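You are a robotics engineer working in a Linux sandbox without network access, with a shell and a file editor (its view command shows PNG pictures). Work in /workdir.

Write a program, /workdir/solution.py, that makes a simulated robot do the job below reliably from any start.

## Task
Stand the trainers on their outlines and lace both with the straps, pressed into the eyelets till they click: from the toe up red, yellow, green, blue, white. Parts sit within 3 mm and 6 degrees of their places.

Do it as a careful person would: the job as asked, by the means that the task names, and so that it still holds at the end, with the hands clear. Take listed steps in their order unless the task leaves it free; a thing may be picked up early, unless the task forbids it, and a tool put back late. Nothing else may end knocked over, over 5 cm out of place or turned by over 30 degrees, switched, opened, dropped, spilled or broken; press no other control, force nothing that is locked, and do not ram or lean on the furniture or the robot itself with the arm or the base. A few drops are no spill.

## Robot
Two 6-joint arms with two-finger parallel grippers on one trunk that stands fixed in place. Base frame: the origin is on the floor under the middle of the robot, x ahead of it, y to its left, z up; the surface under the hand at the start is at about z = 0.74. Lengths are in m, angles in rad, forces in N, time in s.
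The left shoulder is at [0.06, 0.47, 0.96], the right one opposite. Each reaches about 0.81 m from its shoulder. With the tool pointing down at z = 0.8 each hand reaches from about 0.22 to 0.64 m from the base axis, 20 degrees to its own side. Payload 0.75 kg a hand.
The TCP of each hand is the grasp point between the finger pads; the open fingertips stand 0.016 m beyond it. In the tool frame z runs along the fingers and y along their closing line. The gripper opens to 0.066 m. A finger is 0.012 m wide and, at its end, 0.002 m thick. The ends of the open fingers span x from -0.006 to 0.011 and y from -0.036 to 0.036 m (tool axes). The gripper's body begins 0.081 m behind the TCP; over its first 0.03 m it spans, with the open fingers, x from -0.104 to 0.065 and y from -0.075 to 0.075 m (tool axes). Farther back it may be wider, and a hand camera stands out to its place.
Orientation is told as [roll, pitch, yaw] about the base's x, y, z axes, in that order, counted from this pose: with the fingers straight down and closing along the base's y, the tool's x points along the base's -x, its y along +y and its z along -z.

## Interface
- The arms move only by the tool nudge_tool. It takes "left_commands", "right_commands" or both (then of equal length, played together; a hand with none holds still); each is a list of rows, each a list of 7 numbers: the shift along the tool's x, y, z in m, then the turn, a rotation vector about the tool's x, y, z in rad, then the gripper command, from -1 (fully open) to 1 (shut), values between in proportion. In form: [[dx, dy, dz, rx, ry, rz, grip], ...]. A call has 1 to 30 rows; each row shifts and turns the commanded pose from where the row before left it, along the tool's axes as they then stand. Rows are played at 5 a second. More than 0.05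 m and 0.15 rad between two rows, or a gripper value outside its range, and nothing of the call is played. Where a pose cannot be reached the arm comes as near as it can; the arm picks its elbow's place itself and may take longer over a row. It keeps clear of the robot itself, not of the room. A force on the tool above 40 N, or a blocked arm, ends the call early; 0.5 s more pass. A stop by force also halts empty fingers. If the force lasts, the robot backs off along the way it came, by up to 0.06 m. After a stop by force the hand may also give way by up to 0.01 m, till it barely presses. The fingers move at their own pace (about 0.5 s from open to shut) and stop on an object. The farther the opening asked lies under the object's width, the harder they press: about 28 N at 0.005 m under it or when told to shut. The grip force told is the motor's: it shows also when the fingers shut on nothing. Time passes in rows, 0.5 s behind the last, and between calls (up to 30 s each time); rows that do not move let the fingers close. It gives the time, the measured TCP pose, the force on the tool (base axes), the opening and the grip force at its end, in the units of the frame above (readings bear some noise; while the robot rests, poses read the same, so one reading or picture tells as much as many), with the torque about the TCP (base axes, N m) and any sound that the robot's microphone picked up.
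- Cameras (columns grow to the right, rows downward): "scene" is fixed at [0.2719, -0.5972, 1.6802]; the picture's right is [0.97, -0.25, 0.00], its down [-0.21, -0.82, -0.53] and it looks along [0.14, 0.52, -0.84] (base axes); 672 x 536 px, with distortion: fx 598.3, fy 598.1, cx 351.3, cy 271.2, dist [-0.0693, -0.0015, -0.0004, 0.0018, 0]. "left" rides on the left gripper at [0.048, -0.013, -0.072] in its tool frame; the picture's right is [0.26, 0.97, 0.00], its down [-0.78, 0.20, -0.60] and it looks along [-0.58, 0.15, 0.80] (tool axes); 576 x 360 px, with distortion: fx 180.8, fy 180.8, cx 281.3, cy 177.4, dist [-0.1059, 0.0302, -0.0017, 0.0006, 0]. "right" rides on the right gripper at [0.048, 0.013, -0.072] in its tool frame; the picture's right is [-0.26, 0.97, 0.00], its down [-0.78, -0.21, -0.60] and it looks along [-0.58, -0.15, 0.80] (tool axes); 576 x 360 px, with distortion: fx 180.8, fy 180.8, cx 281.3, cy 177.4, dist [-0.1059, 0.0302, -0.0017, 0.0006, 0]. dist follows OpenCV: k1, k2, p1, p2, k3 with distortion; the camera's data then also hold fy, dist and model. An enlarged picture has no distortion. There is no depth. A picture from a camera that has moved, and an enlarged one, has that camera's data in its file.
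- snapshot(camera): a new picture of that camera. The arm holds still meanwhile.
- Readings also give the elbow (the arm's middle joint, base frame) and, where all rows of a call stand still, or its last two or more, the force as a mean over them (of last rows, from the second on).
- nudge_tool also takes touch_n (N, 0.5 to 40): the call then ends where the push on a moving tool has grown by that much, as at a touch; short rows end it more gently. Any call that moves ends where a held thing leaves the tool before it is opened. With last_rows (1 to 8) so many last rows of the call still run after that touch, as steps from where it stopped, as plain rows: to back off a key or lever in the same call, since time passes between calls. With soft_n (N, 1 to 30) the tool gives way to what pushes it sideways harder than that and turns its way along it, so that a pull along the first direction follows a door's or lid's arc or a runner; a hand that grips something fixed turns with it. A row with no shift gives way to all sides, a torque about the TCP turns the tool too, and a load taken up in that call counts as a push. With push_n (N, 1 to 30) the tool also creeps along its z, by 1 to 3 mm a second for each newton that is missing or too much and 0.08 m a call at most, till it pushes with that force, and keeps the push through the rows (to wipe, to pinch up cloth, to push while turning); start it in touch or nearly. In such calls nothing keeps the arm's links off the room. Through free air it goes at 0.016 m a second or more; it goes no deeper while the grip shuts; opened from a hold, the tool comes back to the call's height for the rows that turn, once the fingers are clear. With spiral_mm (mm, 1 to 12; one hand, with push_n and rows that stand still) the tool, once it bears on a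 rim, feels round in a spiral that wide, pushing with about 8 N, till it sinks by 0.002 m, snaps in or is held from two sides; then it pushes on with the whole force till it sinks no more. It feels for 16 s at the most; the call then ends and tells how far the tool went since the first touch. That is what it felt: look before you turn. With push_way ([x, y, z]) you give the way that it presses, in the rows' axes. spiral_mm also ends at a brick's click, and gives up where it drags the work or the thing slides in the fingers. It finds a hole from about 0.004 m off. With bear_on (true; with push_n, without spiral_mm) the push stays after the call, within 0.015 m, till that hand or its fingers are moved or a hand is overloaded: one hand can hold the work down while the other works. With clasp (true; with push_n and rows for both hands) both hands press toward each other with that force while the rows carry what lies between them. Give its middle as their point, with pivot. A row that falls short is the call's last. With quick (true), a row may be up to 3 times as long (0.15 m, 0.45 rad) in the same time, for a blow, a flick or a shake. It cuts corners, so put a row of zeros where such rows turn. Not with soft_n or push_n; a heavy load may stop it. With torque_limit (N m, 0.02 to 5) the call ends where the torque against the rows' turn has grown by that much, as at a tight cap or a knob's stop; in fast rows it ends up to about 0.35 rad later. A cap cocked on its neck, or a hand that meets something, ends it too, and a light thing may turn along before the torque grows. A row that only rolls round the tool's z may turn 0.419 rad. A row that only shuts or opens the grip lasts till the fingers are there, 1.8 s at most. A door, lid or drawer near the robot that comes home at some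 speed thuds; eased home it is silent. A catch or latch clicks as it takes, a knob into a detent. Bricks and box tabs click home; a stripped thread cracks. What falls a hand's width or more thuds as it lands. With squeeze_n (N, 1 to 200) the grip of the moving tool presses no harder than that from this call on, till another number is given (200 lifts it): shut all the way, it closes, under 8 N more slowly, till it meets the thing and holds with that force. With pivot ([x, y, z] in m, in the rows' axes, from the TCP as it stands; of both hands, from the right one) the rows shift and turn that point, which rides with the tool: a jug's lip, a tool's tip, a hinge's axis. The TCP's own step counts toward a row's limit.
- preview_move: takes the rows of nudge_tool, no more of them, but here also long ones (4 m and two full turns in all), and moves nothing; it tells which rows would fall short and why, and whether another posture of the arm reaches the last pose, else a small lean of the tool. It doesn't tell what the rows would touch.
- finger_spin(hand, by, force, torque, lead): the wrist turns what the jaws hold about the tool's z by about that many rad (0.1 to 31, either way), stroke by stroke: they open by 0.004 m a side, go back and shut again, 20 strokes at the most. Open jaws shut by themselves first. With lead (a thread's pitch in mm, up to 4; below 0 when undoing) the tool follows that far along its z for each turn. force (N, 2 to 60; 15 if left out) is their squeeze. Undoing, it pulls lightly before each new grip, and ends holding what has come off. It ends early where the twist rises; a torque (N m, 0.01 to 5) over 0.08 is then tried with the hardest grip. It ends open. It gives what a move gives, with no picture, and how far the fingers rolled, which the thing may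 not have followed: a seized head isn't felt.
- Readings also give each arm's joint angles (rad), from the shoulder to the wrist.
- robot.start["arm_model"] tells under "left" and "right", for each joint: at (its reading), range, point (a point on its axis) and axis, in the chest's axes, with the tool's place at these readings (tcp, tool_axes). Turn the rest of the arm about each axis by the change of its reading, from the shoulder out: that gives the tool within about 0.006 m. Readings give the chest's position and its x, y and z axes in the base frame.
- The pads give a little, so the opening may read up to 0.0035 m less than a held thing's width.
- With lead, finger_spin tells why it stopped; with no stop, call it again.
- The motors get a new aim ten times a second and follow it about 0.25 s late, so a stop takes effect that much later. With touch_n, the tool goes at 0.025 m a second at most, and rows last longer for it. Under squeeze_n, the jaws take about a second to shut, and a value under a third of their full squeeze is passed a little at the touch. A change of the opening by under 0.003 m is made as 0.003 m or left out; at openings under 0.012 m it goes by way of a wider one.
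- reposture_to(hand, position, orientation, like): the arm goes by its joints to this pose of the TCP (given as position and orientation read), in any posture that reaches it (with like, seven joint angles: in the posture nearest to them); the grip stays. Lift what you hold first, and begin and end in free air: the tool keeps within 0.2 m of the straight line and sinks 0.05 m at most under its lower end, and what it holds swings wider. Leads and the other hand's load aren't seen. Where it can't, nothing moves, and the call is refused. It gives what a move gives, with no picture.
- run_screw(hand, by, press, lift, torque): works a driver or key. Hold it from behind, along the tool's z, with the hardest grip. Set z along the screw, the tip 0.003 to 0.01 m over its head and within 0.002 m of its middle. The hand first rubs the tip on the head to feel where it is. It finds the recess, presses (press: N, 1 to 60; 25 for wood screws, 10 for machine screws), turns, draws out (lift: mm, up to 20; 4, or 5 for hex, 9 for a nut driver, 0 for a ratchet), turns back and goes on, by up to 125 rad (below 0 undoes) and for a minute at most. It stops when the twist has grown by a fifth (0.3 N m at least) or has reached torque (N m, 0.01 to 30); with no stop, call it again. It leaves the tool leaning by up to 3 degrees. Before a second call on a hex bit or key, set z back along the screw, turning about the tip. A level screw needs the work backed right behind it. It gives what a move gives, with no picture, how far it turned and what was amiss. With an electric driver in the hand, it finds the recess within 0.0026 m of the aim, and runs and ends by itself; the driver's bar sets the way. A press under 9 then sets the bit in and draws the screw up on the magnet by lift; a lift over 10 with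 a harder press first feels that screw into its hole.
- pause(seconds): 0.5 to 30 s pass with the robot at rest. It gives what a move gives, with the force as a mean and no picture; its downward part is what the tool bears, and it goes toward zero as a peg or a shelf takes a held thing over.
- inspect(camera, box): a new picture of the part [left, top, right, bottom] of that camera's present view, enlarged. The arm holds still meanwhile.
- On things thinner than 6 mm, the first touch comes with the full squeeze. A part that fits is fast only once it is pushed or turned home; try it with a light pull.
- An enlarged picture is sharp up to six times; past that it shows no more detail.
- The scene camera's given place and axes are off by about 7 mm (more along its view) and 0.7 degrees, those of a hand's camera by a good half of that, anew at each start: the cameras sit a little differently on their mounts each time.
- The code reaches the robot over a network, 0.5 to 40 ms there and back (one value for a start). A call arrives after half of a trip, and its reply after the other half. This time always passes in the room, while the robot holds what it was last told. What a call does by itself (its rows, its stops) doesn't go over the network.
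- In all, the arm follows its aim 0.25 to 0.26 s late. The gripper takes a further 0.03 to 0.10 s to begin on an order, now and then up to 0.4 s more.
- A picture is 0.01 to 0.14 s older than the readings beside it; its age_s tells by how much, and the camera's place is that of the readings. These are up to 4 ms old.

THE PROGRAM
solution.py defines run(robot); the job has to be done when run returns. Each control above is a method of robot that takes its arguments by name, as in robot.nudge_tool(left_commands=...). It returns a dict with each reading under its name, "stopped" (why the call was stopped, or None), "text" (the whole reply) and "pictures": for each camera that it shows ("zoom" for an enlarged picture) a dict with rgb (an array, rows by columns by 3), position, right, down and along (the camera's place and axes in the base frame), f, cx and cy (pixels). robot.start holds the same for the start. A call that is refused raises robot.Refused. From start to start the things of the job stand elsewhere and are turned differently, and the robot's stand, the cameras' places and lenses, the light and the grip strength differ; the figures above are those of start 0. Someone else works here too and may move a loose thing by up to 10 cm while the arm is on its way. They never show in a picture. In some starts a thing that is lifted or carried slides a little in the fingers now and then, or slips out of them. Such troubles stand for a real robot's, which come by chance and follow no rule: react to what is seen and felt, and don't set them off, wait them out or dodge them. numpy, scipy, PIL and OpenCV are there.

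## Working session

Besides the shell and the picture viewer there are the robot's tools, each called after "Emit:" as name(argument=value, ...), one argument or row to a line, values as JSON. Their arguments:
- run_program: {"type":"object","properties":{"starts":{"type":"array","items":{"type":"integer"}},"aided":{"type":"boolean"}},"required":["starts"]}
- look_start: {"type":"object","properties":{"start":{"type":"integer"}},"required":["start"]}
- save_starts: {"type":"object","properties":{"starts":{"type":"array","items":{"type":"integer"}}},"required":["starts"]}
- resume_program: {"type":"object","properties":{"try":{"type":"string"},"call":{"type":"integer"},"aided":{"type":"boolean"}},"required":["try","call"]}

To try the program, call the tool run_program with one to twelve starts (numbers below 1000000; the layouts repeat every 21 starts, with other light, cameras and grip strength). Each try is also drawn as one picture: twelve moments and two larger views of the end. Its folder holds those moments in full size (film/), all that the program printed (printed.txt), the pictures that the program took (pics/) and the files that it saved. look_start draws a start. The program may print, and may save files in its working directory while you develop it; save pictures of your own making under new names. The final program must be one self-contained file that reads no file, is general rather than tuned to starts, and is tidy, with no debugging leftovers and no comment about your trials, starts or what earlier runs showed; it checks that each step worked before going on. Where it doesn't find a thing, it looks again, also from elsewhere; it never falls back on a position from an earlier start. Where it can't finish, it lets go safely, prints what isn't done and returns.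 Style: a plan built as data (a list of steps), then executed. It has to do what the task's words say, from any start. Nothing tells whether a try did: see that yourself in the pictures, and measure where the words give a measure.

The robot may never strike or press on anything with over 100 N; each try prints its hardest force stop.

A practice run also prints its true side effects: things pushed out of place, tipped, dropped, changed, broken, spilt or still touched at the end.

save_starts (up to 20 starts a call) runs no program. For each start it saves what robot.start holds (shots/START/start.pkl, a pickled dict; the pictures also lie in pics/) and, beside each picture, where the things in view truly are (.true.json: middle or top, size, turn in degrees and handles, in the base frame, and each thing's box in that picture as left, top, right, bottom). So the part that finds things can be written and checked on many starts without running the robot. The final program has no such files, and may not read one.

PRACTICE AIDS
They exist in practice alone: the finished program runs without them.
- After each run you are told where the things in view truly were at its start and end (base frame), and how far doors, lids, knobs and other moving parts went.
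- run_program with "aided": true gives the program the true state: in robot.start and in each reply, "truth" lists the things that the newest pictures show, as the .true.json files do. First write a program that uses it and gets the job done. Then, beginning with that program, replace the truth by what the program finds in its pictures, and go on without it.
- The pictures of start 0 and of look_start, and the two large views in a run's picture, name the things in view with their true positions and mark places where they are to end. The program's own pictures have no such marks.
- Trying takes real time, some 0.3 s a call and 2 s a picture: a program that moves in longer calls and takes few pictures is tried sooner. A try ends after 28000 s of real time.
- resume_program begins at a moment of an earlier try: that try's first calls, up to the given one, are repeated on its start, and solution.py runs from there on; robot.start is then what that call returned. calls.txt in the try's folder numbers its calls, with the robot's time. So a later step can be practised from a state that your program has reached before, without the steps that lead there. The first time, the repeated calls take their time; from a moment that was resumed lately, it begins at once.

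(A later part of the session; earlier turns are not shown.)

```bash
cd /workdir; cat src/40_arm.py
```

```text
# -------------------------------------------------------------------- arms

MOVING_JOINTS = [0, 1, 3, 4, 5, 6]
AT_REST = np.diag([-1.0, 1, -1])
SCATTER = np.array([1.0, 1.8, 3.0, 3.5, 3.0, 3.5]) * 1e-3
STIFFNESS = np.array([150.0, 205, 205, 45, 50, 10])
ROOM = np.array([0.2, 0.1, 0.55, 0.3, 0.25, 0.25])
ROW_SHIFT, ROW_TURN, MOST_ROWS = 0.048, 0.145, 30


class Arm:
    """One arm: its kinematics, its calibration and what it was last told.

    Poses are true poses of the tip.  The joints' readings are off by constant
    angles, which are learned from pictures; they also trail their aim by a
    sag plus friction, which is learned from every free move.
    """

    def __init__(self, robot, name):
        self.robot, self.name = robot, name
        self.side = 1 if name == "left" else -1
        start = robot.start
        model = start["arm_model"][name]
        points = np.array(model["point"]) + start["chest position"]
        self.shoulder = points[1]
        ends = [points[1], points[3], points[5], np.add(model["tcp"], start["chest position"])]
        self.links = np.linalg.norm(np.diff(ends, axis=0), axis=1)
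        upper = points[3] - points[1]
        self.crank = np.arctan2(np.hypot(*upper[:2]), upper[2]) - model["at"][1]
        self.limits = np.array(model["range"])[MOVING_JOINTS].T + [[0.004], [-0.004]]
        self.limits[0, 2] = self.crank + 0.1
        self.limits[0, 4] = 0.1
        self.offsets, self.calibrated, self.clicks = np.zeros(6), False, 0
        self.parked = self.tip_at(np.array([-1.85 * self.side, -0.6, 2.35, 0, 0.95, 0]))
        self.note(start)
        self.aim = self.joints.copy()
        self.grip = -1.0
        self.lens = start["pictures"][name]
        self.mount = inverse(self.tip) @ camera_pose(self.lens)
        self.lag = np.array([[0, -8, 0, 0, 0, 0], [3, 17, 9, 6, 5, 5]]).T * 1e-3
        self.lag_doubt = np.array([np.diag([s, s / 2]) ** 2 for s in self.lag[:, 1]])

    def tool(self, q):
        turn = rot(Z * q[0])
        forearm = turn @ rot(Y * (q[1] + q[2]))
        hand = forearm @ rot(Z * q[3]) @ rot(Y * q[4]) @ rot(Z * q[5])
        ways = np.c_[turn @ rot(Y * (q[1] + self.crank))[:, 2], forearm[:, 2], hand[:, 2]]
        return pose(hand, self.shoulder + ways @ self.links)

    def solve(self, tool):
        """Joint angles for a pose of the tool; the arm stretches toward what is too far."""
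        upper, fore, hand = self.links
        wrist = tool[:3, 3] - hand * tool[:3, 2] - self.shoulder
        bend = np.arccos(np.clip((wrist @ wrist - upper ** 2 - fore ** 2) / (2 * upper * fore), -1, 1))
        lean = (np.arctan2(np.hypot(*wrist[:2]), wrist[2])
                - np.arctan2(fore * np.sin(bend), upper + fore * np.cos(bend)))
        waist = np.arctan2(wrist[1], wrist[0])
        r = (rot(Z * waist) @ rot(Y * (lean + bend))).T @ tool[:3, :3]
        return np.array([waist, lean - self.crank, bend + self.crank, np.arctan2(r[1, 2], r[0, 2]),
                         np.arccos(np.clip(r[2, 2], -1, 1)), np.arctan2(r[2, 1], -r[2, 0])])

    def tip_at(self, joints):
        return self.tool(joints + self.offsets) @ TIP

    @property
    def tip(self):
        return self.tip_at(self.joints)

    def joints_for(self, tip):
        return self.solve(tip @ inverse(TIP)) - self.offsets

    def strain(self, tip):
        """How near a pose brings the joints to the ends of their ranges; infinite if beyond."""
        q = self.joints_for(tip)
        room = np.minimum(q - self.limits[0], self.limits[1] - q) / ROOM
        return (np.maximum(1 - room, 0) ** 2).sum() if room.min() > 0 else np.inf

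    def reaches(self, tip):
        return self.strain(tip) < np.inf

    def note(self, reply):
        turn = Rotation.from_euler("xyz", reply[self.name + "_orientation"]).as_matrix()
        self.joints = self.solve(pose(turn @ AT_REST, reply[self.name + "_position"]))
        self.opening = reply[self.name + "_gripper_width"]
        self.force = np.array(reply[self.name + "_contact_force"])
        heard = str(reply.get("heard"))
        self.clicks += heard.count("snap") - heard.count("pop")
        self.reply = reply

    def set_opening(self, opening):
        """Choose the opening that the next rows ask for."""
        self.grip = float(np.clip(1 - 2 * opening / FULL_OPENING, -1, 1))

    def rows_to(self, aims):
        """Rows that lead the commanded pose through these joint angles."""
        rows, last = [], self.aim
        for aim in aims:
            six = between(self.tool(last), self.tool(aim))
            parts = max(np.linalg.norm(six[:3]) / ROW_SHIFT, np.linalg.norm(six[3:]) / ROW_TURN)
            if parts > 1:
                self.aim, before = last, self.aim
                rows += self.rows_to(np.linspace(last, aim, int(parts) + 2)[1:])
                self.aim = before
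            else:
                rows.append([*map(float, six), self.grip])
            last = aim
        return rows

    def play(self, aims, **options):
        """Send the arm through these aims and return the last reply."""
        rows = self.rows_to(aims)
        for first in range(0, len(rows), MOST_ROWS):
            reply = self.robot.nudge_tool(
                **{self.name + "_commands": rows[first:first + MOST_ROWS]}, **options)
            self.note(reply)
            if "out of reach" in reply["text"]:
                self.regain_aim()
                return dict(reply, stopped="a pose was out of reach")
            if reply["stopped"]:
                self.aim = self.joints
                return reply
        self.aim = np.array(aims[-1])
        return reply

    def regain_aim(self):
        """After a row has fallen short the commanded pose is unknown; name one just above the hand."""
        self.aim = self.joints
        above = shift(Z * 0.02) @ self.tool(self.joints)
        try:
            self.note(self.robot.reposture_to(
                hand=self.name, position=above[:3, 3].tolist(), like=self.reply[self.name + "_joint angles"],
                orientation=Rotation.from_matrix(above[:3, :3] @ AT_REST).as_euler("xyz").tolist()))
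        except self.robot.Refused:
            return
        self.aim = self.solve(above)

    def follow(self, path, rest=0, learn=True, **options):
        """Move the joints along a path, leading each by as much as it trails."""
        start, last, aims = self.joints, self.joints, []
        for q in path:
            way = np.where(abs(q - last) * len(path) > [4e-4, 4e-4, 6e-4, 3e-3, 1e-3, 3e-3],
                           np.sign(q - last), 0)
            aims.append(np.clip(q + self.lag[:, 0] + way * self.lag[:, 1], *self.limits))
            pace, last = abs(q - last), q
        reply = self.play(aims + aims[-1:] * rest, **options)
        if learn and not reply["stopped"]:
            self.learn_lag(way, pace * 0.5 ** rest, self.joints - start, path[-1] - start)
        return reply

    def learn_lag(self, way, pace, moved, wanted):
        travel = np.linalg.norm(moved)
        for j in range(6):
            size = self.lag[j, 1]
            self.lag_doubt[j] += np.diag([0.12 + min(travel, 1) * 0.6, 0.06 + min(travel, 1) * 0.2]) ** 2 * size ** 2
            if way[j]:
                trail = self.aim[j] - self.joints[j]
                if abs(wanted[j]) > 1e-3 and moved[j] / wanted[j] < 0.25:
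                    trail += way[j] * 0.12 * size
                h = np.array([1, way[j]])
                gain = self.lag_doubt[j] @ h / (h @ self.lag_doubt[j] @ h + (SCATTER[j] + 0.1 * pace[j]) ** 2)
                self.lag[j] += gain * (trail - h @ self.lag[j])
                self.lag_doubt[j] -= np.outer(gain, h @ self.lag_doubt[j])
                self.lag[j, 1] = np.clip(self.lag[j, 1], 1.5e-3, 0.03)

    def line(self, target, stride=0.03, start=None):
        """Joint angles along the straight way to a pose."""
        start = self.tip if start is None else start
        six = between(start, target)
        count = int(max(np.linalg.norm(six[:3]) / stride, np.linalg.norm(six[3:]) / 0.13)) + 1
        return [self.joints_for(start @ step(six * k / count)) for k in range(1, count + 1)]

    def swing(self, target, start=None):
        """Joint angles along the way to a pose on which all joints turn evenly."""
        first = self.joints if start is None else self.joints_for(start)
        last = self.joints_for(target)
        marks = [self.tool(q) for q in np.linspace(first, last, 9)]
        count = max(max(gap(a, b) / 0.042, angle(a, b) / 0.135) for a, b in zip(marks, marks[1:]))
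        return list(np.linspace(first, last, int(8 * count) + 2)[1:])

    def move(self, *targets, stride=0.03, rest=1, **options):
        """Go straight through these poses."""
        path, start = [], self.tip
        for target in targets:
            if not self.reaches(target):
                raise Failed(f"the {self.name} arm cannot reach there")
            path += self.line(target, stride, start)
            start = target
        return self.follow(path, rest, **options)

    def raised(self, tip):
        """The pose straight above this one at which the hand clears all that stands."""
        lowest = min(carry(tip, HAND)[:, 2].min(), tip[2, 3])
        return shift(Z * max(CLEAR - lowest, 0)) @ tip

    def way_to(self, target):
        """Joint angles along the way up, across and down to a pose."""
        up, over = self.raised(self.tip), self.raised(target)
        path = self.line(up, 0.04) if gap(up, self.tip) > 0.005 else []
        path += path[-1:] + [self.joints_for(self.raised(self.tip_at(q))) for q in self.swing(over, up)]
        if gap(over, target) > 0.005:
            path += path[-1:] + self.line(target, 0.035, over)
        return list(np.clip(path, *self.limits))

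    def is_free(self, target, *further):
        """Whether the way to a pose, and on through further ones, keeps clear of the robot itself."""
        way = self.way_to(target)
        tools = [self.tool(q) for q in (self.aim, *way[::-max(len(way) // 8, 1)][::-1],
                                        *map(self.joints_for, further))]
        rows = [[*map(float, between(a, b)), self.grip] for a, b in zip(tools, tools[1:])]
        return "fall short" not in self.robot.preview_move(**{self.name + "_commands": rows})["text"]

    def travel(self, target):
        """Go up, across and down to a pose; near full stretch, friction alone may stop a move."""
        if not self.reaches(target):
            raise Failed(f"the {self.name} arm cannot reach there")
        for _ in range(5):
            start = self.tip
            away = (target - start)[:3, 3]
            near = angle(start, target) < 0.3 and (np.linalg.norm(away) < 0.06 or np.hypot(*away[:2]) < 0.015)
            stopped = self.follow(self.line(target) if near else self.way_to(target), rest=1)["stopped"]
            if not stopped or "force" not in stopped:
                return
            if gap(start, self.tip) < 2 * MM:
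                break
        raise Failed("a move was stopped: " + stopped)

    def ease(self, way, stride):
        """Move by a shift while in touch with something; how far the tip has come along it."""
        start = self.tip
        self.follow(self.line(shift(way) @ start, stride), rest=1, learn=False)
        return unit(way) @ (self.tip - start)[:3, 3]

    def rest(self):
        """Stay where the hand is, without pressing on anything."""
        self.play([self.joints + self.lag[:, 0]])

    def release(self):
        """Open the fingers a little and draw them back."""
        self.rest()
        self.work_fingers(max(self.opening, 0.012) + 0.009)
        self.ease(-0.025 * self.tip[:3, 2], 0.008)

    def holds(self):
        return self.grip == 1 and self.opening > MM

    def let_go(self):
        """Lower whatever the fingers hold till it rests, and release it."""
        if self.grip == 1:
            for _ in range(25 if self.holds() else 0):
                if self.ease(-0.012 * Z, 0.006) < 0.004:
                    break
            self.release()

    def leads_for(self, force, joints):
        """By how much the aims must lead the joints for the tip to push with a force."""
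        here = self.tip_at(joints)[:3, 3]
        levers = np.array([self.tip_at(joints + d)[:3, 3] - here for d in np.eye(6) * 1e-4]) / 1e-4
        return levers @ force / STIFFNESS

    def shove(self, way):
        """Push harder and harder, short of the arm's stop, till what the tip bears on gives a little."""
        aim, start, force = self.aim, self.tip, 8.0
        for _ in range(10):
            if self.play([aim + self.leads_for(way * force, self.joints)] * 2)["stopped"]:
                force *= 0.8
            else:
                self.note(self.robot.pause(seconds=0.5 + force / 8))
                force = min(force + np.clip(0.6 * (35 - np.linalg.norm(self.force)), -6, 7), 36)
            if gap(self.tip, start) > 0.006:
                break
        self.rest()

    def work_fingers(self, opening):
        """Open or shut without moving; the jolt of a finger's first touch may halt them."""
        self.set_opening(opening)
        for _ in range(3):
            if not self.play([self.aim])["stopped"]:
                return

    def view(self, point, tilt, azimuth, distance, roll=0.0, lead=17 * DEG):
        """Bring the camera to see a point along a slanted way, by lead clear of the tool's axis."""
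        for more in np.arange(0, 50, 5) * DEG:
            way = downward(tilt + more, azimuth)
            turn = frame(way, heading(azimuth + 90 * DEG + roll), point)[:3, :3] @ rot(Y * lead)
            view = pose(turn, point - way * distance - turn @ self.mount[:3, 3])
            view = shift(way * gap(view, self.raised(view)) / way[2]) @ view
            if self.strain(view) < 0.3 and self.is_free(view):
                self.travel(view)
                return True
        return False

    def look(self, points, margin=0.01):
        """An enlarged picture of these points from the hand's camera."""
        data = enlarge(self.robot, self.name, self.lens, self.tip @ self.mount, points, margin)
        picture = Picture(data, self.tip @ self.mount, self.joints)
        picture.hide(finger_solid(self.opening, 0.045), self.tip)
        return picture


def enlarge(robot, camera, lens, where, points, margin):
    """The camera's data and enlarged picture for a box round these points."""
    local = carry(inverse(where), np.reshape(points, (-1, 3)))
    local = np.vstack([local + margin * d for d in (X, -X, Y, -Y)])
    local[:, 2] = np.maximum(local[:, 2], np.linalg.norm(local[:, :2], axis=1) / 2)
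    matrix = np.array([[lens["f"], 0, lens["cx"]], [0, lens.get("fy", lens["f"]), lens["cy"]], [0, 0, 1]])
    uv = cv2.projectPoints(local, np.zeros(3), np.zeros(3), matrix,
                           np.asarray(lens.get("dist", np.zeros(5)), float))[0].reshape(-1, 2)
    size = np.array(lens["rgb"].shape[1::-1])
    low, high = np.clip(uv.min(0), 0, size), np.clip(uv.max(0), 0, size)
    half = size / 2 * np.clip(((high - low) / size).max(), 1 / 6, 1)
    middle = np.clip((low + high) / 2, half, size - half)
    box = [int(round(v)) for v in (*(middle - half), *(middle + half))]
    return robot.inspect(camera=camera, box=box)["pictures"]["zoom"]


def survey(robot):
    """The workspace as the scene camera shows it, pieced together from enlarged pictures."""
    lens = robot.start["pictures"]["scene"]
    where, tile = camera_pose(lens), np.array(lens["rgb"].shape[1::-1])
    f = np.linalg.norm(where[:3, 3] - WORKSPACE.mean(0)) / (0.7 * MM)
    local = carry(inverse(where), lattice(*WORKSPACE, 0.02))
    uv = local[:, :2] / local[:, 2:] * f
    low, size = uv.min(0), np.ptp(uv, axis=0).astype(int)
    rgb, hidden = np.zeros((*size[::-1], 3), np.uint8), np.ones(size[::-1], np.uint8)
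    part = size / np.ceil(size / (0.97 * tile))
    for corner in np.unique(np.minimum((uv - low) // part, np.round(size / part) - 1), axis=0):
        edges = (low + part * (corner + lattice([-0.05] * 2, [1.05] * 2, 2))) / f
        data = enlarge(robot, "scene", lens, where, carry(where, np.c_[edges, np.ones(4)]), 0)
        zoom = f / data["f"]
        warp = np.c_[np.eye(2) * zoom, -low - zoom * np.array([data["cx"], data["cy"]])]
        covered = cv2.warpAffine(np.full(tile[::-1], 255, np.uint8), warp, size) == 255
        rgb[covered], hidden[covered] = cv2.warpAffine(data["rgb"], warp, size)[covered], 0
    picture = Picture(dict(rgb=rgb, f=f, cx=-low[0], cy=-low[1]), where)
    picture.hidden = hidden
    return picture


def together(*moves):
    """Lead both arms through their paths at once; each move is (arm, path)."""
    plans = {arm: [q + arm.lag[:, 0] for q in path] for arm, path in moves}
    rows = {arm: arm.rows_to(aims) for arm, aims in plans.items()}
    count = max(map(len, rows.values())) + 2
    for arm in rows:
        rows[arm] += [[0.0] * 6 + [arm.grip]] * (count - len(rows[arm]))
    for first in range(0, count, MOST_ROWS):
        reply = arm.robot.nudge_tool(**{arm.name + "_commands": rows[arm][first:first + MOST_ROWS]
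                                        for arm in rows})
        for arm in rows:
            arm.note(reply)
            reply = dict(reply, heard=None)
            arm.aim = arm.joints if reply["stopped"] else plans[arm][-1]
        if reply["stopped"]:
            return
```

```bash
cd /workdir; cat src/80_strap.py
```

```text
# ------------------------------------------------------------------ straps

class Strap:
    """One strap on its way from the table into its trainer's eyelets."""

    def __init__(self, trainer, colour):
        self.trainer, self.colour, self.arm, self.cell = trainer, colour, trainer.arm, trainer.cell
        self.name = f"{colour} strap of the {trainer.name}"
        self.solid, self.row = STRAPS[colour], COLOURS.index(colour)
        self.pose = self.held = self.kerbs = self.lever_way = None
        self.across = OUTLINES_APART / 2
        self.disturbed, self.jams, self.tried, self.clicks_before = False, 0, [], 0
        self.eyelets_seen = self.eyelets_missing = False

    @property
    def seat(self):
        """The strap's pose once it has clicked in."""
        return self.trainer.pose @ self.trainer.seats[self.colour]

    @property
    def rests(self):
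        return FALLEN if self.disturbed else RESTS

    # Finding it

    def is_fair_game(self, strap):
        """Whether a place is within this arm's share of the table; only what fell can be on the board."""
        x, y, z = between(self.trainer.place, strap)[:3] * [1, self.arm.side, 1]
        on_board = abs(x) < 0.17 and y < 0.06
        return y > -(self.across if z < 0.035 else 0.06) and x < 0.24 and (self.disturbed or not on_board)

    def is_over_trainer(self):
        return self.pose is not None and (abs(between(self.trainer.place, self.pose)[:3] - 0.13 * Z)
                                          < [0.17, 0.07, 0.095]).all()

    def is_at_seat(self, strap, within=6 * MM):
        return gap(self.seat, strap) < within and min(
            angle(self.seat, end) for end in (strap, strap @ HALF_TURN)) < 14 * DEG

    def is_in_eyelets(self, strap):
        """Whether its pins are in the eyelets, where a loose strap leans toward the toe."""
        off = between(self.seat, strap if strap[:3, 0] @ self.seat[:3, 0] > 0 else strap @ HALF_TURN)
        return np.linalg.norm(off[:3]) < 8 * MM and abs(off[3]) < 45 * DEG and np.hypot(*off[4:]) < 14 * DEG

    def trainer_under(self, strap):
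        """The trainer's pose if the strap, at this pose, is fast in it."""
        return shift(strap[:3, 3] - carry(self.seat, SEAT_SLIP)) @ self.trainer.pose

    def look_at_seat(self):
        """Fit the strap in its eyelets; if it stands there, that also tells where the trainer is."""
        picture = self.arm.look(carry(self.seat, self.solid.points), 0.018)
        picture.evens_out_light = False
        moved = slide(picture, self.solid, self.colour, self.seat, 0.007)[0]
        moved = picture.pose[:3, :2] @ moved / picture.pixels_per_metre(self.seat[:3, 3])
        fit = fit_threaded(picture, self.colour, [self.seat, shift(moved) @ self.seat, self.seat @ LEANING])
        if fit.support > 0.6 and self.is_at_seat(fit.pose, 9 * MM):
            self.trainer.pose = self.trainer_under(fit.pose)
        return fit

    def is_seated(self, fit=None):
        fit = fit or self.look_at_seat()
        return fit.support > 0.25 and self.is_at_seat(fit.pose)

    def scene_hints(self, afresh):
        """Where the scene camera suggests such a strap, the likeliest first."""
        scene, hints = self.cell.survey(afresh), []
        near = carry(self.trainer.place_in_scene, [-0.05, self.arm.side * 0.17, TABLE - BOARD])
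        for score, guesses in spot_straps(scene, self.colour, near, 0.45, self.rests):
            strap = inverse(self.trainer.to_scene) @ guesses[0]
            if self.is_fair_game(strap) and len(hints) < 10:
                score += fit_resting(scene, self.colour, guesses[:3]).support
                score += 0.2 * self.cell.ground.surrounds(guesses[0][:3, 3])
                outward = self.arm.side * between(self.trainer.place, strap)[1]
                hints.append((score + 3 * min(outward, 0.04), strap[:3, 3]))
        return [place for _, place in sorted(hints, key=lambda hint: -hint[0])]

    def places_to_look(self):
        """Where it last was, where the scene camera suggests, and then all round; with the ways it may rest there."""
        on_trainer = self.seat[:3, 3], TUMBLED
        if self.is_over_trainer():
            yield on_trainer
        if self.pose is None:
            yield from ((place, self.rests) for place in self.scene_hints(False)[:1])
        else:
            yield np.r_[self.pose[:2, 3], TABLE], self.rests
        yield from ((place, self.rests) for place in self.scene_hints(True)[:3])
        if self.disturbed:
            yield on_trainer
        for x, y in ((0.12, 0.18), (0.08, 0.35), (-0.07, 0.33), (-0.07, 0.17), (-0.24, 0.33),
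                     (-0.24, 0.15), (-0.25, -0.03), (-0.1, 0), (0.1, 0)):
            yield carry(self.trainer.place, [x, self.arm.side * y, TABLE - BOARD]), self.rests

    def confirm(self, picture, guesses):
        """Take a closer look at what may be the strap; True if it is."""
        if self.jams and gap(guesses[0], self.pose) < 0.03:
            guesses = guesses + [turned(self.pose, -X * roll * DEG) for roll in (0, 12, 25)]
        fit = fit_resting(picture, self.colour, guesses, self.disturbed)
        if fit.support < 0.4:
            return False
        picture = self.arm.look(fit.pose[:3, 3], 0.05)
        fit = fit_resting(picture, self.colour, [fit.pose], self.disturbed)
        if fit.support < 0.6 or fit.count < 60 or not has_ends(picture, self.colour, fit.pose):
            return False
        self.pose, self.kerbs = fit.pose, Kerbs(picture, fit.pose[:3, 3])
        self.look_round()
        return True

    def look_round(self):
        """See what stands round a strap on the table, where the scene camera cannot."""
        ground, to_scene = self.cell.ground, self.trainer.to_scene
        if self.pose[2, 3] < RACK and ground.height(carry(to_scene @ self.pose, self.solid.points)).max() > 0.06:
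            picture = self.arm.look(self.pose[:3, 3], 0.14)
            picture.pose = to_scene @ picture.pose
            ground.carve(picture, carry(to_scene, self.pose[:3, 3] + 0.6 * SURROUNDINGS))

    def seek_near(self, place, rests):
        """Look down on a place; True if the strap is there or thereabouts."""
        away = place - self.arm.shoulder
        if not self.arm.view(place, 10 * DEG, np.arctan2(away[1], away[0]), 0.2, lead=10 * DEG):
            return False
        for radius in (0.05, 0.14):
            picture = self.arm.look(place, radius)
            for _, guesses in spot_straps(picture, self.colour, place, radius + 0.04, rests)[:4]:
                if self.is_fair_game(guesses[0]) and self.confirm(picture, guesses):
                    return True
        return False

    def find(self):
        """Find the strap, on this arm's half of the table if it is there."""
        if self.is_over_trainer() and self.trainer.view():
            fit = self.look_at_seat()
            if self.is_seated(fit):
                self.pose = self.seat
                return
            if fit.support > 0.5 and self.is_in_eyelets(fit.pose):
                self.pose = fit.pose
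                return
        for across in (self.across, 0.18):
            self.across = across
            if any(self.seek_near(*spot) for spot in self.places_to_look()):
                return
        raise Failed(f"the {self.name} was not found")

    def track(self):
        """Measure the resting strap again from close by; False if it is no longer there."""
        picture = self.arm.look(carry(self.pose, self.solid.points), 0.012)
        block = carry(self.pose, BLOCK)
        moved = picture.project(block) + slide(picture, self.solid, self.colour, self.pose, 0.009)[0]
        guess = shift(picture.on_level([moved], block[2])[0] - block) @ self.pose
        if self.is_in_eyelets(self.pose):
            fit = fit_threaded(picture, self.colour, [guess])
        else:
            fit = fit_resting(picture, self.colour, [guess], self.disturbed)
        if fit.support < 0.5:
            return False
        self.pose = fit.pose
        return True

    # Taking it

    def trouble(self, tip):
        """How badly the hand would sit at a pose: near the arm's limits, or deep in what may stand there."""
        if tip[2, 2] > -np.cos(57 * DEG):
            return np.inf
        strain = self.arm.strain(tip) + self.arm.strain(tip @ shift(-Z * 0.045))
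        if strain == np.inf:
            return strain
        points = carry(self.trainer.to_scene @ tip, REACHING)
        room = points[:, 2] - TABLE - self.cell.ground.height(points)
        return 0.15 * strain + 10 * np.maximum(0.008 - room, 0).sum()

    def lacing_strain(self, held):
        return sum(self.arm.strain(shift(Z * height) @ self.seat @ held) for height in (0, 0.03))

    def lacing_grasps(self):
        """The grasps that can set this strap into its eyelets, each with its cost."""
        costs = {grasp: grasp.cost + 0.3 * self.lacing_strain(grasp.held) for grasp in GRASPS[self.colour]
                 if grasp.laces}
        return {grasp: cost for grasp, cost in costs.items() if cost < np.inf}

    def cheapest_free(self, options):
        """Of options (cost, tip, ...), the cheapest at which the arm keeps clear of the robot itself."""
        blocked = []
        for option in sorted((option for option in options if option[0] < np.inf), key=lambda option: option[0]):
            tip = option[1]
            if len(blocked) < 40 and not any(gap(tip, other) < 0.02 and angle(tip, other) < 0.25 for other in blocked):
                if self.arm.is_free(tip @ shift(-Z * 0.045), shift(-Z * 0.003) @ tip):
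                    return option
                blocked.append(tip)
        raise Failed(f"the {self.name} is out of reach")

    def rolls(self, strap, held):
        """Poses of the tip that roll a jammed strap a little farther over, as far as the hand can go."""
        most = min(16 * DEG, 55 * DEG + np.arcsin(strap[2, 1]))
        tips = (turned(strap, -X * roll) @ held for roll in np.linspace(0, most, 9)[1:])
        return list(takewhile(lambda tip: self.trouble(tip) < np.inf, tips))

    def lever_cost(self, strap, grasp):
        """How ill a fork or poke suits: it should roll the strap over the rack, always the same way, within reach."""
        if grasp in POKES:
            return -4.45 if strap[2, 1] < -0.2 else np.inf
        cost = -0.1 * len(self.rolls(strap, grasp.tip))
        if self.lever_way is not None:
            return cost - 2 - 2 * (self.lever_way @ strap[:3, 1] > 0)
        ahead = carry(strap, lattice([-0.03, 0.008, 0], [0.03, 0.03, 0], 0.004))
        return (cost - 2 - 3 * (self.kerbs.inside(ahead) > 0).mean()
                + min(self.trouble(turned(strap, -X * 40 * DEG) @ grasp.tip), 1))

    def choose_grasp(self):
        """The best grasp; the strap's pose is turned end for end if that suits it."""
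        def option(strap, grasp, cost):
            tip = strap @ grasp.tip
            cost += self.trouble(tip)
            if cost < np.inf:
                if self.kerbs and strap[2, 3] < TABLE + 0.011:
                    intrusion = self.kerbs.intrusion(carry(tip, FINGER_ENDS[grasp.width]))
                    cost += np.interp(intrusion / MM, [-2.5, 1.5, 14], [0, 0.8, 25])
                cost += (0.5 + 0.2 * cost) * sum(gap(tip, other) < 0.01 and angle(tip, other) < 25 * DEG
                                                 for other in self.tried)
                if grasp in FORKS + POKES:
                    cost += self.lever_cost(strap, grasp) - 0.5 * (self.jams - 1)
            return cost, tip, strap, grasp

        costs = self.lacing_grasps()
        if not self.is_at_seat(self.pose):
            narrowest = 0.012 if self.is_in_eyelets(self.pose) else 0
            costs |= {grasp: grasp.cost for grasp in GRASPS[self.colour] if not grasp.laces and grasp.width > narrowest}
        if self.jams and self.is_on_rack() and self.pose[2, 2] > 0.72:
            costs |= {grasp: grasp.cost for grasp in FORKS + POKES}
        ends = [self.seat] if self.is_at_seat(self.pose) else [self.pose, self.pose @ HALF_TURN]
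        _, _, self.pose, grasp = self.cheapest_free(option(strap, *entry) for strap in ends for entry in costs.items())
        return grasp

    def close_in(self, grasp, opening):
        """Bring the fingers to the strap, looking as they go; False if that did not work."""
        arm = self.arm
        arm.set_opening(opening)
        for back, go in ((0.045, arm.travel), (0.024, arm.move), (0.013, arm.move), (0.009, arm.move)):
            target = self.pose @ grasp.tip @ shift(-Z * back)
            if not arm.reaches(target):
                return False
            go(target)
            if not self.track():
                return False
            miss = np.hypot(*between(self.pose @ grasp.tip, arm.tip)[:2])
            if back < 0.02 and miss < 1.6 * MM:
                break
        if miss > 4 * MM:
            return False
        target = shift(-Z * MM) @ self.pose @ grasp.tip @ shift(Z * 0.5 * MM)
        arm.follow(arm.line(target, 0.004), rest=1, learn=False)
        return True

    def pinch(self, grasp):
        """Shut the fingers on the strap; False if that did not work."""
        arm = self.arm
        if not self.close_in(grasp, grasp.width + PLAY):
            return False
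        arm.work_fingers(0)
        self.held = grasp.held
        return arm.holds() and grasp.width - 3 * MM < arm.opening < max(grasp.width + 1.5 * MM, 8.5 * MM)

    def check_hold(self, doubt=spread([0.5, 1, 1], [4, 1.5, 1.5]), also=()):
        """See how the strap sits in the fingers; the picture, or None if it has gone."""
        arm = self.arm
        self.pose = arm.tip @ inverse(self.held)
        if not arm.holds():
            return None
        picture = arm.look(np.vstack([carry(self.pose, self.solid.points), *also]), 0.008)
        picture.evens_out_light = False
        fit = fit_held(picture, self.colour, self.pose, doubt)
        if fit.support > 0.4:
            self.pose = fit.pose
            self.held = inverse(self.pose) @ arm.tip
        picture.hide(self.solid, self.pose)
        return picture

    def is_on_rack(self):
        return -0.006 < self.pose[2, 3] - RACK < 0.012

    def lift(self):
        """Pull gently upward for as long as the strap comes along; False if it is jammed or has gone."""
        arm = self.arm
        if self.is_over_trainer():
            arm.ease(0.01 * unit(self.pose[:3, 2] * [1, 1, 0] + 0.5 * Z), 0.004)
        for _ in range(5):
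            rise = arm.ease(Z * min(0.03 + 0.003 * self.jams, 0.045), 0.008)
            if rise < 0.004 or not arm.holds():
                break
            if rise > 0.02:
                return self.check_hold(spread([1, 2, 2], [8, 3, 3])) is not None
        self.jams += self.is_on_rack()
        return False

    def lever(self):
        """Roll the hand, with the block between the fingers, and push it sideways."""
        arm, self.lever_way = self.arm, self.pose[:3, 1]
        tips = self.rolls(self.pose, inverse(self.pose) @ arm.tip) or [arm.tip]
        arm.follow([arm.joints_for(tip) for tip in tips], rest=1, learn=False)
        arm.shove(unit(self.pose[:3, :3] @ [0, 1, -0.15]))

    def poke(self, grasp):
        """Push a strap that already leans farther over, with the shut fingers."""
        arm = self.arm
        if self.close_in(grasp, 0):
            arm.shove(unit(self.pose[:3, 1] + arm.tip[:3, 2]))
            arm.ease(-0.02 * arm.tip[:3, 2], 0.008)

    def take(self):
        """Pinch the strap and, unless it stands in its eyelets, lift it; False if that did not work."""
        grasp = self.choose_grasp()
        tip = self.pose @ grasp.tip
        if grasp in POKES:
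            self.poke(grasp)
        if grasp in POKES or not self.pinch(grasp):
            self.tried.append(tip)
            return False
        self.disturbed = True
        if grasp in FORKS and self.jams > 1:
            self.lever()
        return self.is_at_seat(self.pose) or self.lift()

    def ways_to_lay(self, place, yaw):
        """Poses in which the held strap can be left, each with a toll: on its side, or about to keel over."""
        turns = [(toll, flat(*place, yaw) @ pose(rot(X * roll * DEG)) @ end)
                 for roll, toll in ((90, 0), (55, 0.3), (125, 0.3), (30, 0.4)) for end in (np.eye(4), HALF_TURN)]
        anyhow = frame(-Z, heading(yaw), place) @ inverse(self.held)
        for toll, strap in turns + [(2.0, anyhow)]:
            lowest = min(carry(strap, self.solid.points)[:, 2].min(), (strap @ self.held)[2, 3])
            yield toll, shift(Z * (TABLE - lowest)) @ strap

    def places_aside(self):
        """Ways to leave the held strap on bare table, where it can be taken for lacing."""
        grasps = self.lacing_grasps()
        for x, y in lattice([-0.28, 0.03], [-0.02, 0.24], 0.036):
            place = carry(self.trainer.place, [x, self.arm.side * y, 0]) * [1, 1, 0]
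            around = carry(self.trainer.to_scene, place + np.vstack([circle(12) * r for r in (0.015, 0.03, 0.045)]))
            clutter = 30 * self.cell.ground.height(around).mean()
            for yaw in np.arange(0, 360, 20) * DEG if clutter < 0.5 else ():
                lying = flat(*place, yaw) @ LYING
                cost = clutter + 0.1 * np.hypot(x + 0.1, y - 0.13) + min(
                    cost + self.trouble(end @ grasp.tip)
                    for grasp, cost in grasps.items() for end in (lying, lying @ HALF_TURN))
                for toll, strap in self.ways_to_lay(place, yaw) if cost < np.inf else ():
                    yield cost + toll + self.trouble(strap @ self.held), strap @ self.held, strap

    def put_aside(self):
        """Leave the held strap where it can be taken for lacing; whether its pose is still known."""
        arm = self.arm
        _, _, strap = self.cheapest_free(self.places_aside())
        arm.travel(shift(Z * 0.02) @ strap @ self.held)
        self.jams, self.tried, self.kerbs, self.lever_way = 0, [], None, None
        if self.check_hold() is None:
            return False
        arm.follow(arm.line(shift(-Z * MM) @ strap @ self.held, 0.005), rest=1, learn=False)
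        self.pose = arm.tip @ inverse(self.held)
        self.pose[2, 3] = strap[2, 3]
        arm.release()
        return abs(strap[2, 1]) > 0.98 and abs(strap[2, 0]) < 0.03

    # Lacing it

    def is_fit_to_lace(self):
        """Whether the strap is held squarely, by its block's ends, with the eyelets to come in view."""
        slant = np.arctan2(-self.held[1, 2], -self.held[2, 2])
        return (38 * DEG < slant < 69 * DEG and abs(self.held[0, 1]) > np.cos(10 * DEG)
                and self.arm.opening > 0.012 and self.lacing_strain(self.held) < np.inf)

    def measure(self):
        """See the held strap and the eyelets together; its shift and turn from its seat, or None."""
        trainer = self.trainer
        picture = self.check_hold(also=carry(trainer.pose, trainer.eyelets.pairs[self.row:self.row + 3]))
        if picture is None:
            return None
        for guess in [trainer.pose] + [self.trainer_under(self.pose)] * (self.clicks > 0):
            fit = trainer.fit(picture, guess, spread(4, 0.7))
            self.eyelets_seen = fit.support > 0.55 and fit.count > 20 and between(trainer.place, fit.pose)[2] < 8 * MM
            if self.eyelets_seen:
                trainer.pose, self.eyelets_missing = fit.pose, False
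                break
        return between(self.seat, self.pose)

    def lead_to(self, before, above, go=None, **options):
        """Move the held strap to a place before and above its seat, in millimetres, and measure."""
        (go or self.arm.move)(self.seat @ shift(MM * np.array([0, before, above])) @ self.held, **options)
        return self.measure()

    def line_up(self):
        """Bring the pins to just over the eyelets; False if the strap has gone or sits badly."""
        for before, above in ((4, 17), (0, 12), (0, 11), (0, 10.5), (0, 10)):
            off = self.lead_to(before, above, stride=0.004)
            if off is None or not self.is_fit_to_lace():
                return False
            if self.eyelets_seen and np.hypot(*off[:2]) < 1.3 * MM and abs(off[5]) < 1.5 * DEG:
                break
        return not self.eyelets_missing

    @property
    def clicks(self):
        """1 once this strap has clicked in, -1 if another one has popped out instead."""
        return self.arm.clicks - self.clicks_before

    def press(self, force):
        """Push the threaded strap straight down, firmly and in one go."""
        arm = self.arm
        arm.play([arm.aim + arm.leads_for(-Z * force, arm.joints)] * 2)
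        arm.rest()

    def withstands_pull(self, aside):
        """Try the strap with a light pull, up and aside, and ease off again if it stays in."""
        start, clicks = self.arm.tip, self.clicks
        self.arm.ease(Z * 0.008 + aside, 0.004)
        off = self.measure()
        if off is not None and self.eyelets_seen:
            fast = off[2] < (3 if self.clicks > 0 else 0.7) * MM
        else:
            fast = self.clicks > 0
        if fast:
            self.arm.ease(-Z * (max((self.arm.tip - start)[2, 3], 0) + MM), 0.004)
            if self.measure() is not None and not self.eyelets_seen and self.clicks >= clicks:
                self.trainer.pose = self.trainer_under(self.pose)
        return fast and self.clicks >= clicks

    def secure(self):
        """Try the pressed strap and let go; False, with the strap drawn out, if it is not fast.

        The last strap also serves to draw the trainer into the middle of its outline.
        """
        trainer, aside = self.trainer, np.zeros(3)
        for _ in range(4):
            if not self.withstands_pull(aside):
                self.arm.ease(Z * 0.008, 0.004)
                return False
            if len(trainer.laced) < len(COLOURS) - 1 or np.linalg.norm(trainer.way_home()) < 1.3 * MM:
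                break
            aside = 0.5 * aside + trainer.way_home()
        self.arm.release()
        return True

    def thread(self):
        """Lower the pins into the eyelets and press the strap home; False if that did not work.

        A strap that already stands in them counts as fast unless it is seen or heard to come out.
        """
        self.clicks_before = self.arm.clicks
        if self.is_at_seat(self.pose):
            self.press(24)
            self.clicks_before = self.arm.clicks - 1
            if self.secure():
                return True
        self.eyelets_missing, self.clicks_before = True, self.arm.clicks
        if self.lead_to(12, 26, self.arm.travel) is None:
            return False
        for force in (20, 22, 24, 24, 28):
            if not self.line_up() or self.clicks < 0:
                return False
            if self.eyelets_seen:
                self.clicks_before = self.arm.clicks
            off = self.lead_to(0, -1.5, stride=0.003, learn=False)
            if off is None:
                return False
            threaded = np.hypot(*off[:2]) < 2.6 * MM and off[2] < 4 * MM and abs(off[3]) < 8 * DEG
            self.press(force if threaded else 0)
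            if self.secure():
                return True
        return False

    def lace(self):
        """Take the strap, set it into its eyelets and press it home; it is laid aside if another one pops out."""
        known = False
        for _ in range(14):
            if not known:
                self.find()
            taken = self.take()
            if taken and self.is_fit_to_lace() and self.thread():
                self.trainer.laced.append(self.colour)
                return
            known = False
            if taken and self.arm.holds():
                known = self.put_aside()
                if self.eyelets_missing:
                    self.eyelets_missing = known = False
                    self.trainer.stand()
            if self.arm.grip == 1:
                self.arm.release()
            if self.cell.has_popped():
                return
        raise Failed(f"the {self.name} is not laced")
```

```bash
cd /workdir; cat src/90_main.py src/75_grasps.py; cat dev/ed.py; cat dev/e6.py
```

```text
# ----------------------------------------------------------------- the job

class Cell:
    """The robot and what it knows of the table; its public methods are the steps of the plan."""

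    def __init__(self, robot):
        self.robot = robot
        self.arms = {name: Arm(robot, name) for name in SIDES}
        self.trainers = {"left": Trainer(self, self.arms["right"]),
                         "right": Trainer(self, self.arms["left"])}
        self.straps = {(side, colour): Strap(self.trainers[side], colour) for side in SIDES for colour in COLOURS}
        self.scene = self.board = self.ground = None

    def park(self, but=None):
        """Draw the arms back from the table."""
        for _ in range(5):
            moves = [(arm, arm.way_to(arm.parked)) for arm in self.arms.values()
                     if arm is not but and gap(arm.tip, arm.parked) > 0.05]
            if not moves:
                return
            together(*moves)
        raise Failed("an arm could not be drawn back")

    def survey(self, afresh=True):
        """Look the table over with the scene camera."""
        if afresh or self.scene is None:
            self.park()
            scene = survey(self.robot)
            if self.board is None:
                self.board = spot_board(scene)
            if self.board is None:
                raise Failed("the board was not seen")
            self.scene, self.ground = scene, Ground(scene, self.board)
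        return self.scene

    def calibrate(self):
        """Learn where the hands' cameras sit."""
        for y in (0.3, 0.15, 0.36, 0.22):
            unknown = [arm for arm in self.arms.values() if not arm.calibrated]
            for arm in unknown:
                arm.set_opening(FULL_OPENING)
            if unknown:
                together(*[(arm, arm.way_to(frame(-Z, Y, [0.25, arm.side * y, 0.95]))) for arm in unknown])
            for arm in unknown:
                arm.calibrated = find_fingers(arm)
        if not all(arm.calibrated for arm in self.arms.values()):
            raise Failed("the fingertips were not seen")

    def trainer(self, side):
        """A trainer, with the other arm out of the way."""
        self.park(but=self.trainers[side].arm)
        return self.trainers[side]

    def measure(self, side):
        self.trainer(side).measure()

    def stand(self, side):
        self.trainer(side).stand()

    def has_popped(self):
        """Whether, by the sounds heard, fewer straps are fast than have been laced."""
        return sum(trainer.arm.clicks - len(trainer.laced) for trainer in self.trainers.values()) < 0

    def missing(self, side):
        """The colours that were laced into a trainer but are not seen there."""
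        trainer = self.trainer(side)
        if trainer.laced and not trainer.view():
            raise Failed(f"the {trainer.name} cannot be viewed")
        return [colour for colour in COLOURS if colour in trainer.laced and not self.straps[side, colour].is_seated()]

    def mend(self, side):
        """Lace again what is seen to have come out of a trainer; after a pop that leaves no sign, press each strap."""
        trainer, missing = self.trainers[side], self.missing(side)
        for colour in missing + [colour for colour in trainer.laced[::-1] if colour not in missing]:
            if colour in missing or self.has_popped():
                trainer.laced.remove(colour)
                self.straps[side, colour].lace()

    def lace(self, side, colour):
        """Lace a trainer up to this colour, from the toe; what pops out meanwhile comes first."""
        for _ in range(8):
            for suspect in sorted(SIDES, key=lambda other: other != side):
                if self.has_popped():
                    self.mend(suspect)
            for trainer in self.trainers.values():
                trainer.arm.clicks = len(trainer.laced)
            due = [each for each in COLOURS[:COLOURS.index(colour) + 1] if each not in self.trainer(side).laced]
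            if not due:
                return
            self.straps[side, due[0]].lace()
        raise Failed("straps keep popping out")

    def inspect(self, side):
        """See that a trainer is on its outline with all its straps in."""
        trainer = self.trainers[side]
        self.lace(side, COLOURS[-1])
        if self.missing(side):
            self.mend(side)
            raise Failed(f"not all straps are seen in the eyelets of the {trainer.name}")
        if not trainer.is_home():
            raise Failed(f"the {trainer.name} has left its outline")


SIDES = ("left", "right")
PLAN = [
    ("calibrate",),
    ("survey",),
    *[(action, side) for side in SIDES for action in ("measure", "stand")],
    ("survey",),
    *[("lace", side, colour) for colour in COLOURS for side in SIDES],
    *[("inspect", side) for side in SIDES],
]
ATTEMPTS = 3


def attempt(action, *arguments):
    """Call an action; None if it has worked, else what went wrong."""
    try:
        action(*arguments)
    except Exception as error:
        return str(error) or type(error).__name__
    return None


def carry_out(cell, action, *arguments):
    """Do one step of the plan, letting go after each failure; None if it has worked, else what went wrong."""
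    for _ in range(ATTEMPTS):
        problem = attempt(getattr(cell, action), *arguments)
        if problem is None:
            break
        for arm in cell.arms.values():
            attempt(arm.let_go)
    return problem


def run(robot):
    cell, given_up = Cell(robot), set()
    for task in PLAN:
        concerned = set(task[1:2] or SIDES)
        problem = "an earlier step failed" if concerned <= given_up else carry_out(cell, *task)
        if problem:
            given_up |= concerned
            print("Not done:", " ".join(task), "-", problem)
    problem = carry_out(cell, "park")
    if problem:
        print("Not done: park -", problem)
    elif not given_up:
        print("Both trainers stand on their outlines and are laced.")
# ------------------------------------------------------------------ grasps

class Grasp:
    """Where the tip goes in a strap's axes, and where it sits once the fingers have shut.

    A grasp that laces can carry the strap straight into the eyelets; with any
    other the strap is first laid where such a grasp is possible.
    """

    def __init__(self, held, width, laces=False, cost=0.0, askew=(0, 0)):
        self.held, self.width, self.laces, self.cost = held, width, laces, cost
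        yaw, roll = askew
        self.tip = pose(rot(Y * yaw) @ held[:3, :3] @ rot(X * roll), held[:3, 3])


def slanted(slant, flip):
    """A tip that closes along a strap, slanted from over it toward its side, and its pad's points in millimetres."""
    low = 4.95 * abs(np.cos(slant)) - 4.07
    tip = frame([0, -np.sin(slant), -np.cos(slant)], flip * X, [0, low * MM, 0])
    back, across = np.mgrid[0:12:25j, 0:1:41j].reshape(2, -1)
    pad = np.c_[(9.9 + 0.538 * back) * across - 4.95 - 0.339 * back, 0 * back, -back]
    return tip, carry(tip, pad * MM).T / MM


def by_the_ends(slant, flip):
    """Pinch the block's ends just above the band."""
    tip, (_, y, z) = slanted(slant, flip)
    band = 6.6 + 1.7 * np.sqrt(np.maximum(1 - (y / 3.23) ** 2, 0))
    return shift(Z * MM * ((band - z)[abs(y) < 3.23].max() + 0.2)) @ tip


def by_the_pin(x, slant, flip):
    """Pinch a pin of a lying strap just under its head."""
    tip, (_, y, z) = slanted(slant, flip)
    return shift([x, 0, -MM * (z[abs(y) < 3.9].max() + 0.3)]) @ tip


def across_the_block(down, closing, lean):
    """Pinch two long faces of the block, leaning along the strap."""
    depth = 4.07 - 4.95 * abs(np.sin(lean)) if down[1] else 1.5
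    return frame(down * np.cos(lean) + X * np.sin(lean), closing,
                 BLOCK + MM * (down * depth + X * 2.5 * np.sin(lean)))


def by_the_band(end, flip, lean):
    """Pinch the band of a lying strap between the block and a head."""
    slope = rot(Y * end * 12 * DEG)
    return frame(slope @ [np.sin(lean), -np.cos(lean), 0], flip * slope[:, 2],
                 MM * np.array([15 * end, 4.95 * abs(np.sin(lean)) - 4.07, 5.5]))


def all_grasps(colour):
    length, width, height = 2 * BLOCK_HALF
    grasps = [Grasp(by_the_ends(slant * DEG, flip), length, True, cost) for slant, flip, cost in (
        (54, 1, 0), (50, 1, 0.01), (60, 1, 0.02), (46, 1, 0.03), (66, 1, 0.1), (54, -1, 0.15), (46, -1, 0.2))]
    for flip in (1, -1):
        plain = [(by_the_ends(slant * DEG, flip), length, 0.0008 * abs(slant - 75))
                 for slant in (0, 25, 44, 54, 66, 78, 90, 102)]
        for lean in (0, -15, 15, -28, 28, -38, 38, -46, 46):
            plain += [(across_the_block(-Y, flip * Z, lean * DEG), height, 0.0008 * abs(lean)),
                      (across_the_block(-Z, flip * Y, lean * DEG), width, 0.0008 * abs(lean)),
                      (across_the_block(Z, flip * Y, lean * DEG), width, 0.0008 * abs(lean))]
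        plain += [(by_the_band(end, flip, lean * DEG), 3.4 * MM, 0.15 + 0.002 * abs(lean))
                  for end in (1, -1) for lean in (0, -12, 12)]
        plain += [(by_the_pin(end * PIN_SPAN[colour] / 2, slant * DEG, flip), 2.9 * MM, 0.15 + 0.001 * abs(slant - 95))
                  for end in (1, -1) for slant in (60, 70, 90, 105, 120, 135)]
        grasps += [Grasp(held, size, False, 0.3 + cost + (abs(yaw) + 1.5 * abs(roll)) / 100,
                         (yaw * DEG, roll * DEG))
                   for held, size, cost in plain for yaw in (0, -15, 15) for roll in (0, -10, 10)]
    return grasps


GRASPS = {colour: all_grasps(colour) for colour in COLOURS}
FORKS = [Grasp(turned(np.eye(4), Y * lean * DEG) @ frame(-Z, flip * Y, Z * 2.2 * MM), 2 * BLOCK_HALF[1],
               cost=0.04 * abs(lean)) for lean in (0, -15, 15, -25, 25) for flip in (1, -1)]
POKES = [Grasp(frame(downward(slant * DEG, 90 * DEG), flip * Z, [0, -BLOCK_HALF[1], 12 * MM]), 0)
         for slant in (69, 58, 80) for flip in (1, -1)]
HALF_TURN = pose(rot(Z * np.pi))
PLAY = 0.01


def finger_corners(opening, backs):
    """The corners of both fingers at these distances behind their ends."""
    return np.vstack([lump[4:] for back in backs for lump in finger_solid(opening, back).lumps])


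REACHING = np.vstack([HAND, finger_corners(0.026, (0.035, 0.05, 0.065, 0.08))])
FINGER_ENDS = {width: finger_corners(width + PLAY, (0, 0.005, 0.01, 0.016, 0.024, 0.035))
               for width in {grasp.width for grasp in GRASPS[COLOURS[0]]}}


def sub(p,*pairs):
    p='/workdir/'+p; s=open(p).read()
    for a,b in pairs:
        assert s.count(a)==1,(p,a,s.count(a)); s=s.replace(a,b)
    open(p,'w').write(s)
def cut(p,a,b,new):
    p='/workdir/'+p; s=open(p).read(); i=s.index(a); j=s.index(b,i) if b else len(s); open(p,'w').write(s[:i]+new+s[j:])
import sys,os,copy,ctypes; sys.path.insert(0,'/workdir/dev'); ctypes.CDLL('libc.so.6').mallopt(-3,1<<20)
from hooks import *; from tracer import *
S=load(); instrument_straps(S,*instrument(S))
S.Picture.__getstate__=lambda p:dict(p.__dict__,layers={})
def attach(c,robot):
    c.robot=robot
    for a in c.arms.values(): a.robot=robot
def checkpoint(c,k,task=()):
    robot=c.robot; r=robot.pause(seconds=0.5)
    attach(c,None); pickle.dump((c,k),open(f'ck{k:02d}_call{robot.k}_t{r["t"]:.2f}.pkl','wb')); attach(c,robot)
    print('== checkpoint',k,'call',robot.k,'t',r['t'],*task,flush=True); return r['t']
class Stop(BaseException): pass
def attempt(f,*a):
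    import traceback
    try: f(*a)
    except S.Failed as e: print('ATTEMPT FAILED',e); return str(e)
    except Exception as e: print('ATTEMPT Error',traceback.format_exc()[-900:]); return repr(e)
S.attempt=attempt
note=S.Arm.note
def capped(a,r):
    note(a,r)
    if r['t']>LIMIT[0]: raise Stop
S.Arm.note=capped; LIMIT=[1e9]
def resume(robot):
    if robot.start['t']==0: return S.Cell(Rec(robot)),0
    fs=sorted(glob.glob('/workdir/runs/*/ck*_t*.pkl'),key=lambda f:(round(abs(float(f.split('_t')[-1][:-4])-robot.start['t']),2),f))
    print('resuming from',fs[0],robot.start['t']); c,k=pickle.load(open(fs[0],'rb')); attach(c,Rec(robot)); c.robot.k=int(fs[0].split('call')[1].split('_')[0])
    return c,k
@guarded
def run(robot,upto=99,step_limit=600):
    c,k=resume(robot); t=robot.start['t']
    try:
        for i,task in enumerate(S.PLAN[:upto]):
            if i<k: continue
            LIMIT[0]=t+step_limit; problem=S.carry_out(c,*task)
            if problem:
                print('STEP FAILED',task,problem)
                if task[0]!='inspect': break
            t=checkpoint(c,i+1,task)
    except Stop: print('STEP FAILED: too long',task)
    LIMIT[0]=1e9; c.survey(); import resource; u=resource.getrusage(0); print('RSS MB',u.ru_maxrss//1024,'cpu',u.ru_utime)
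```

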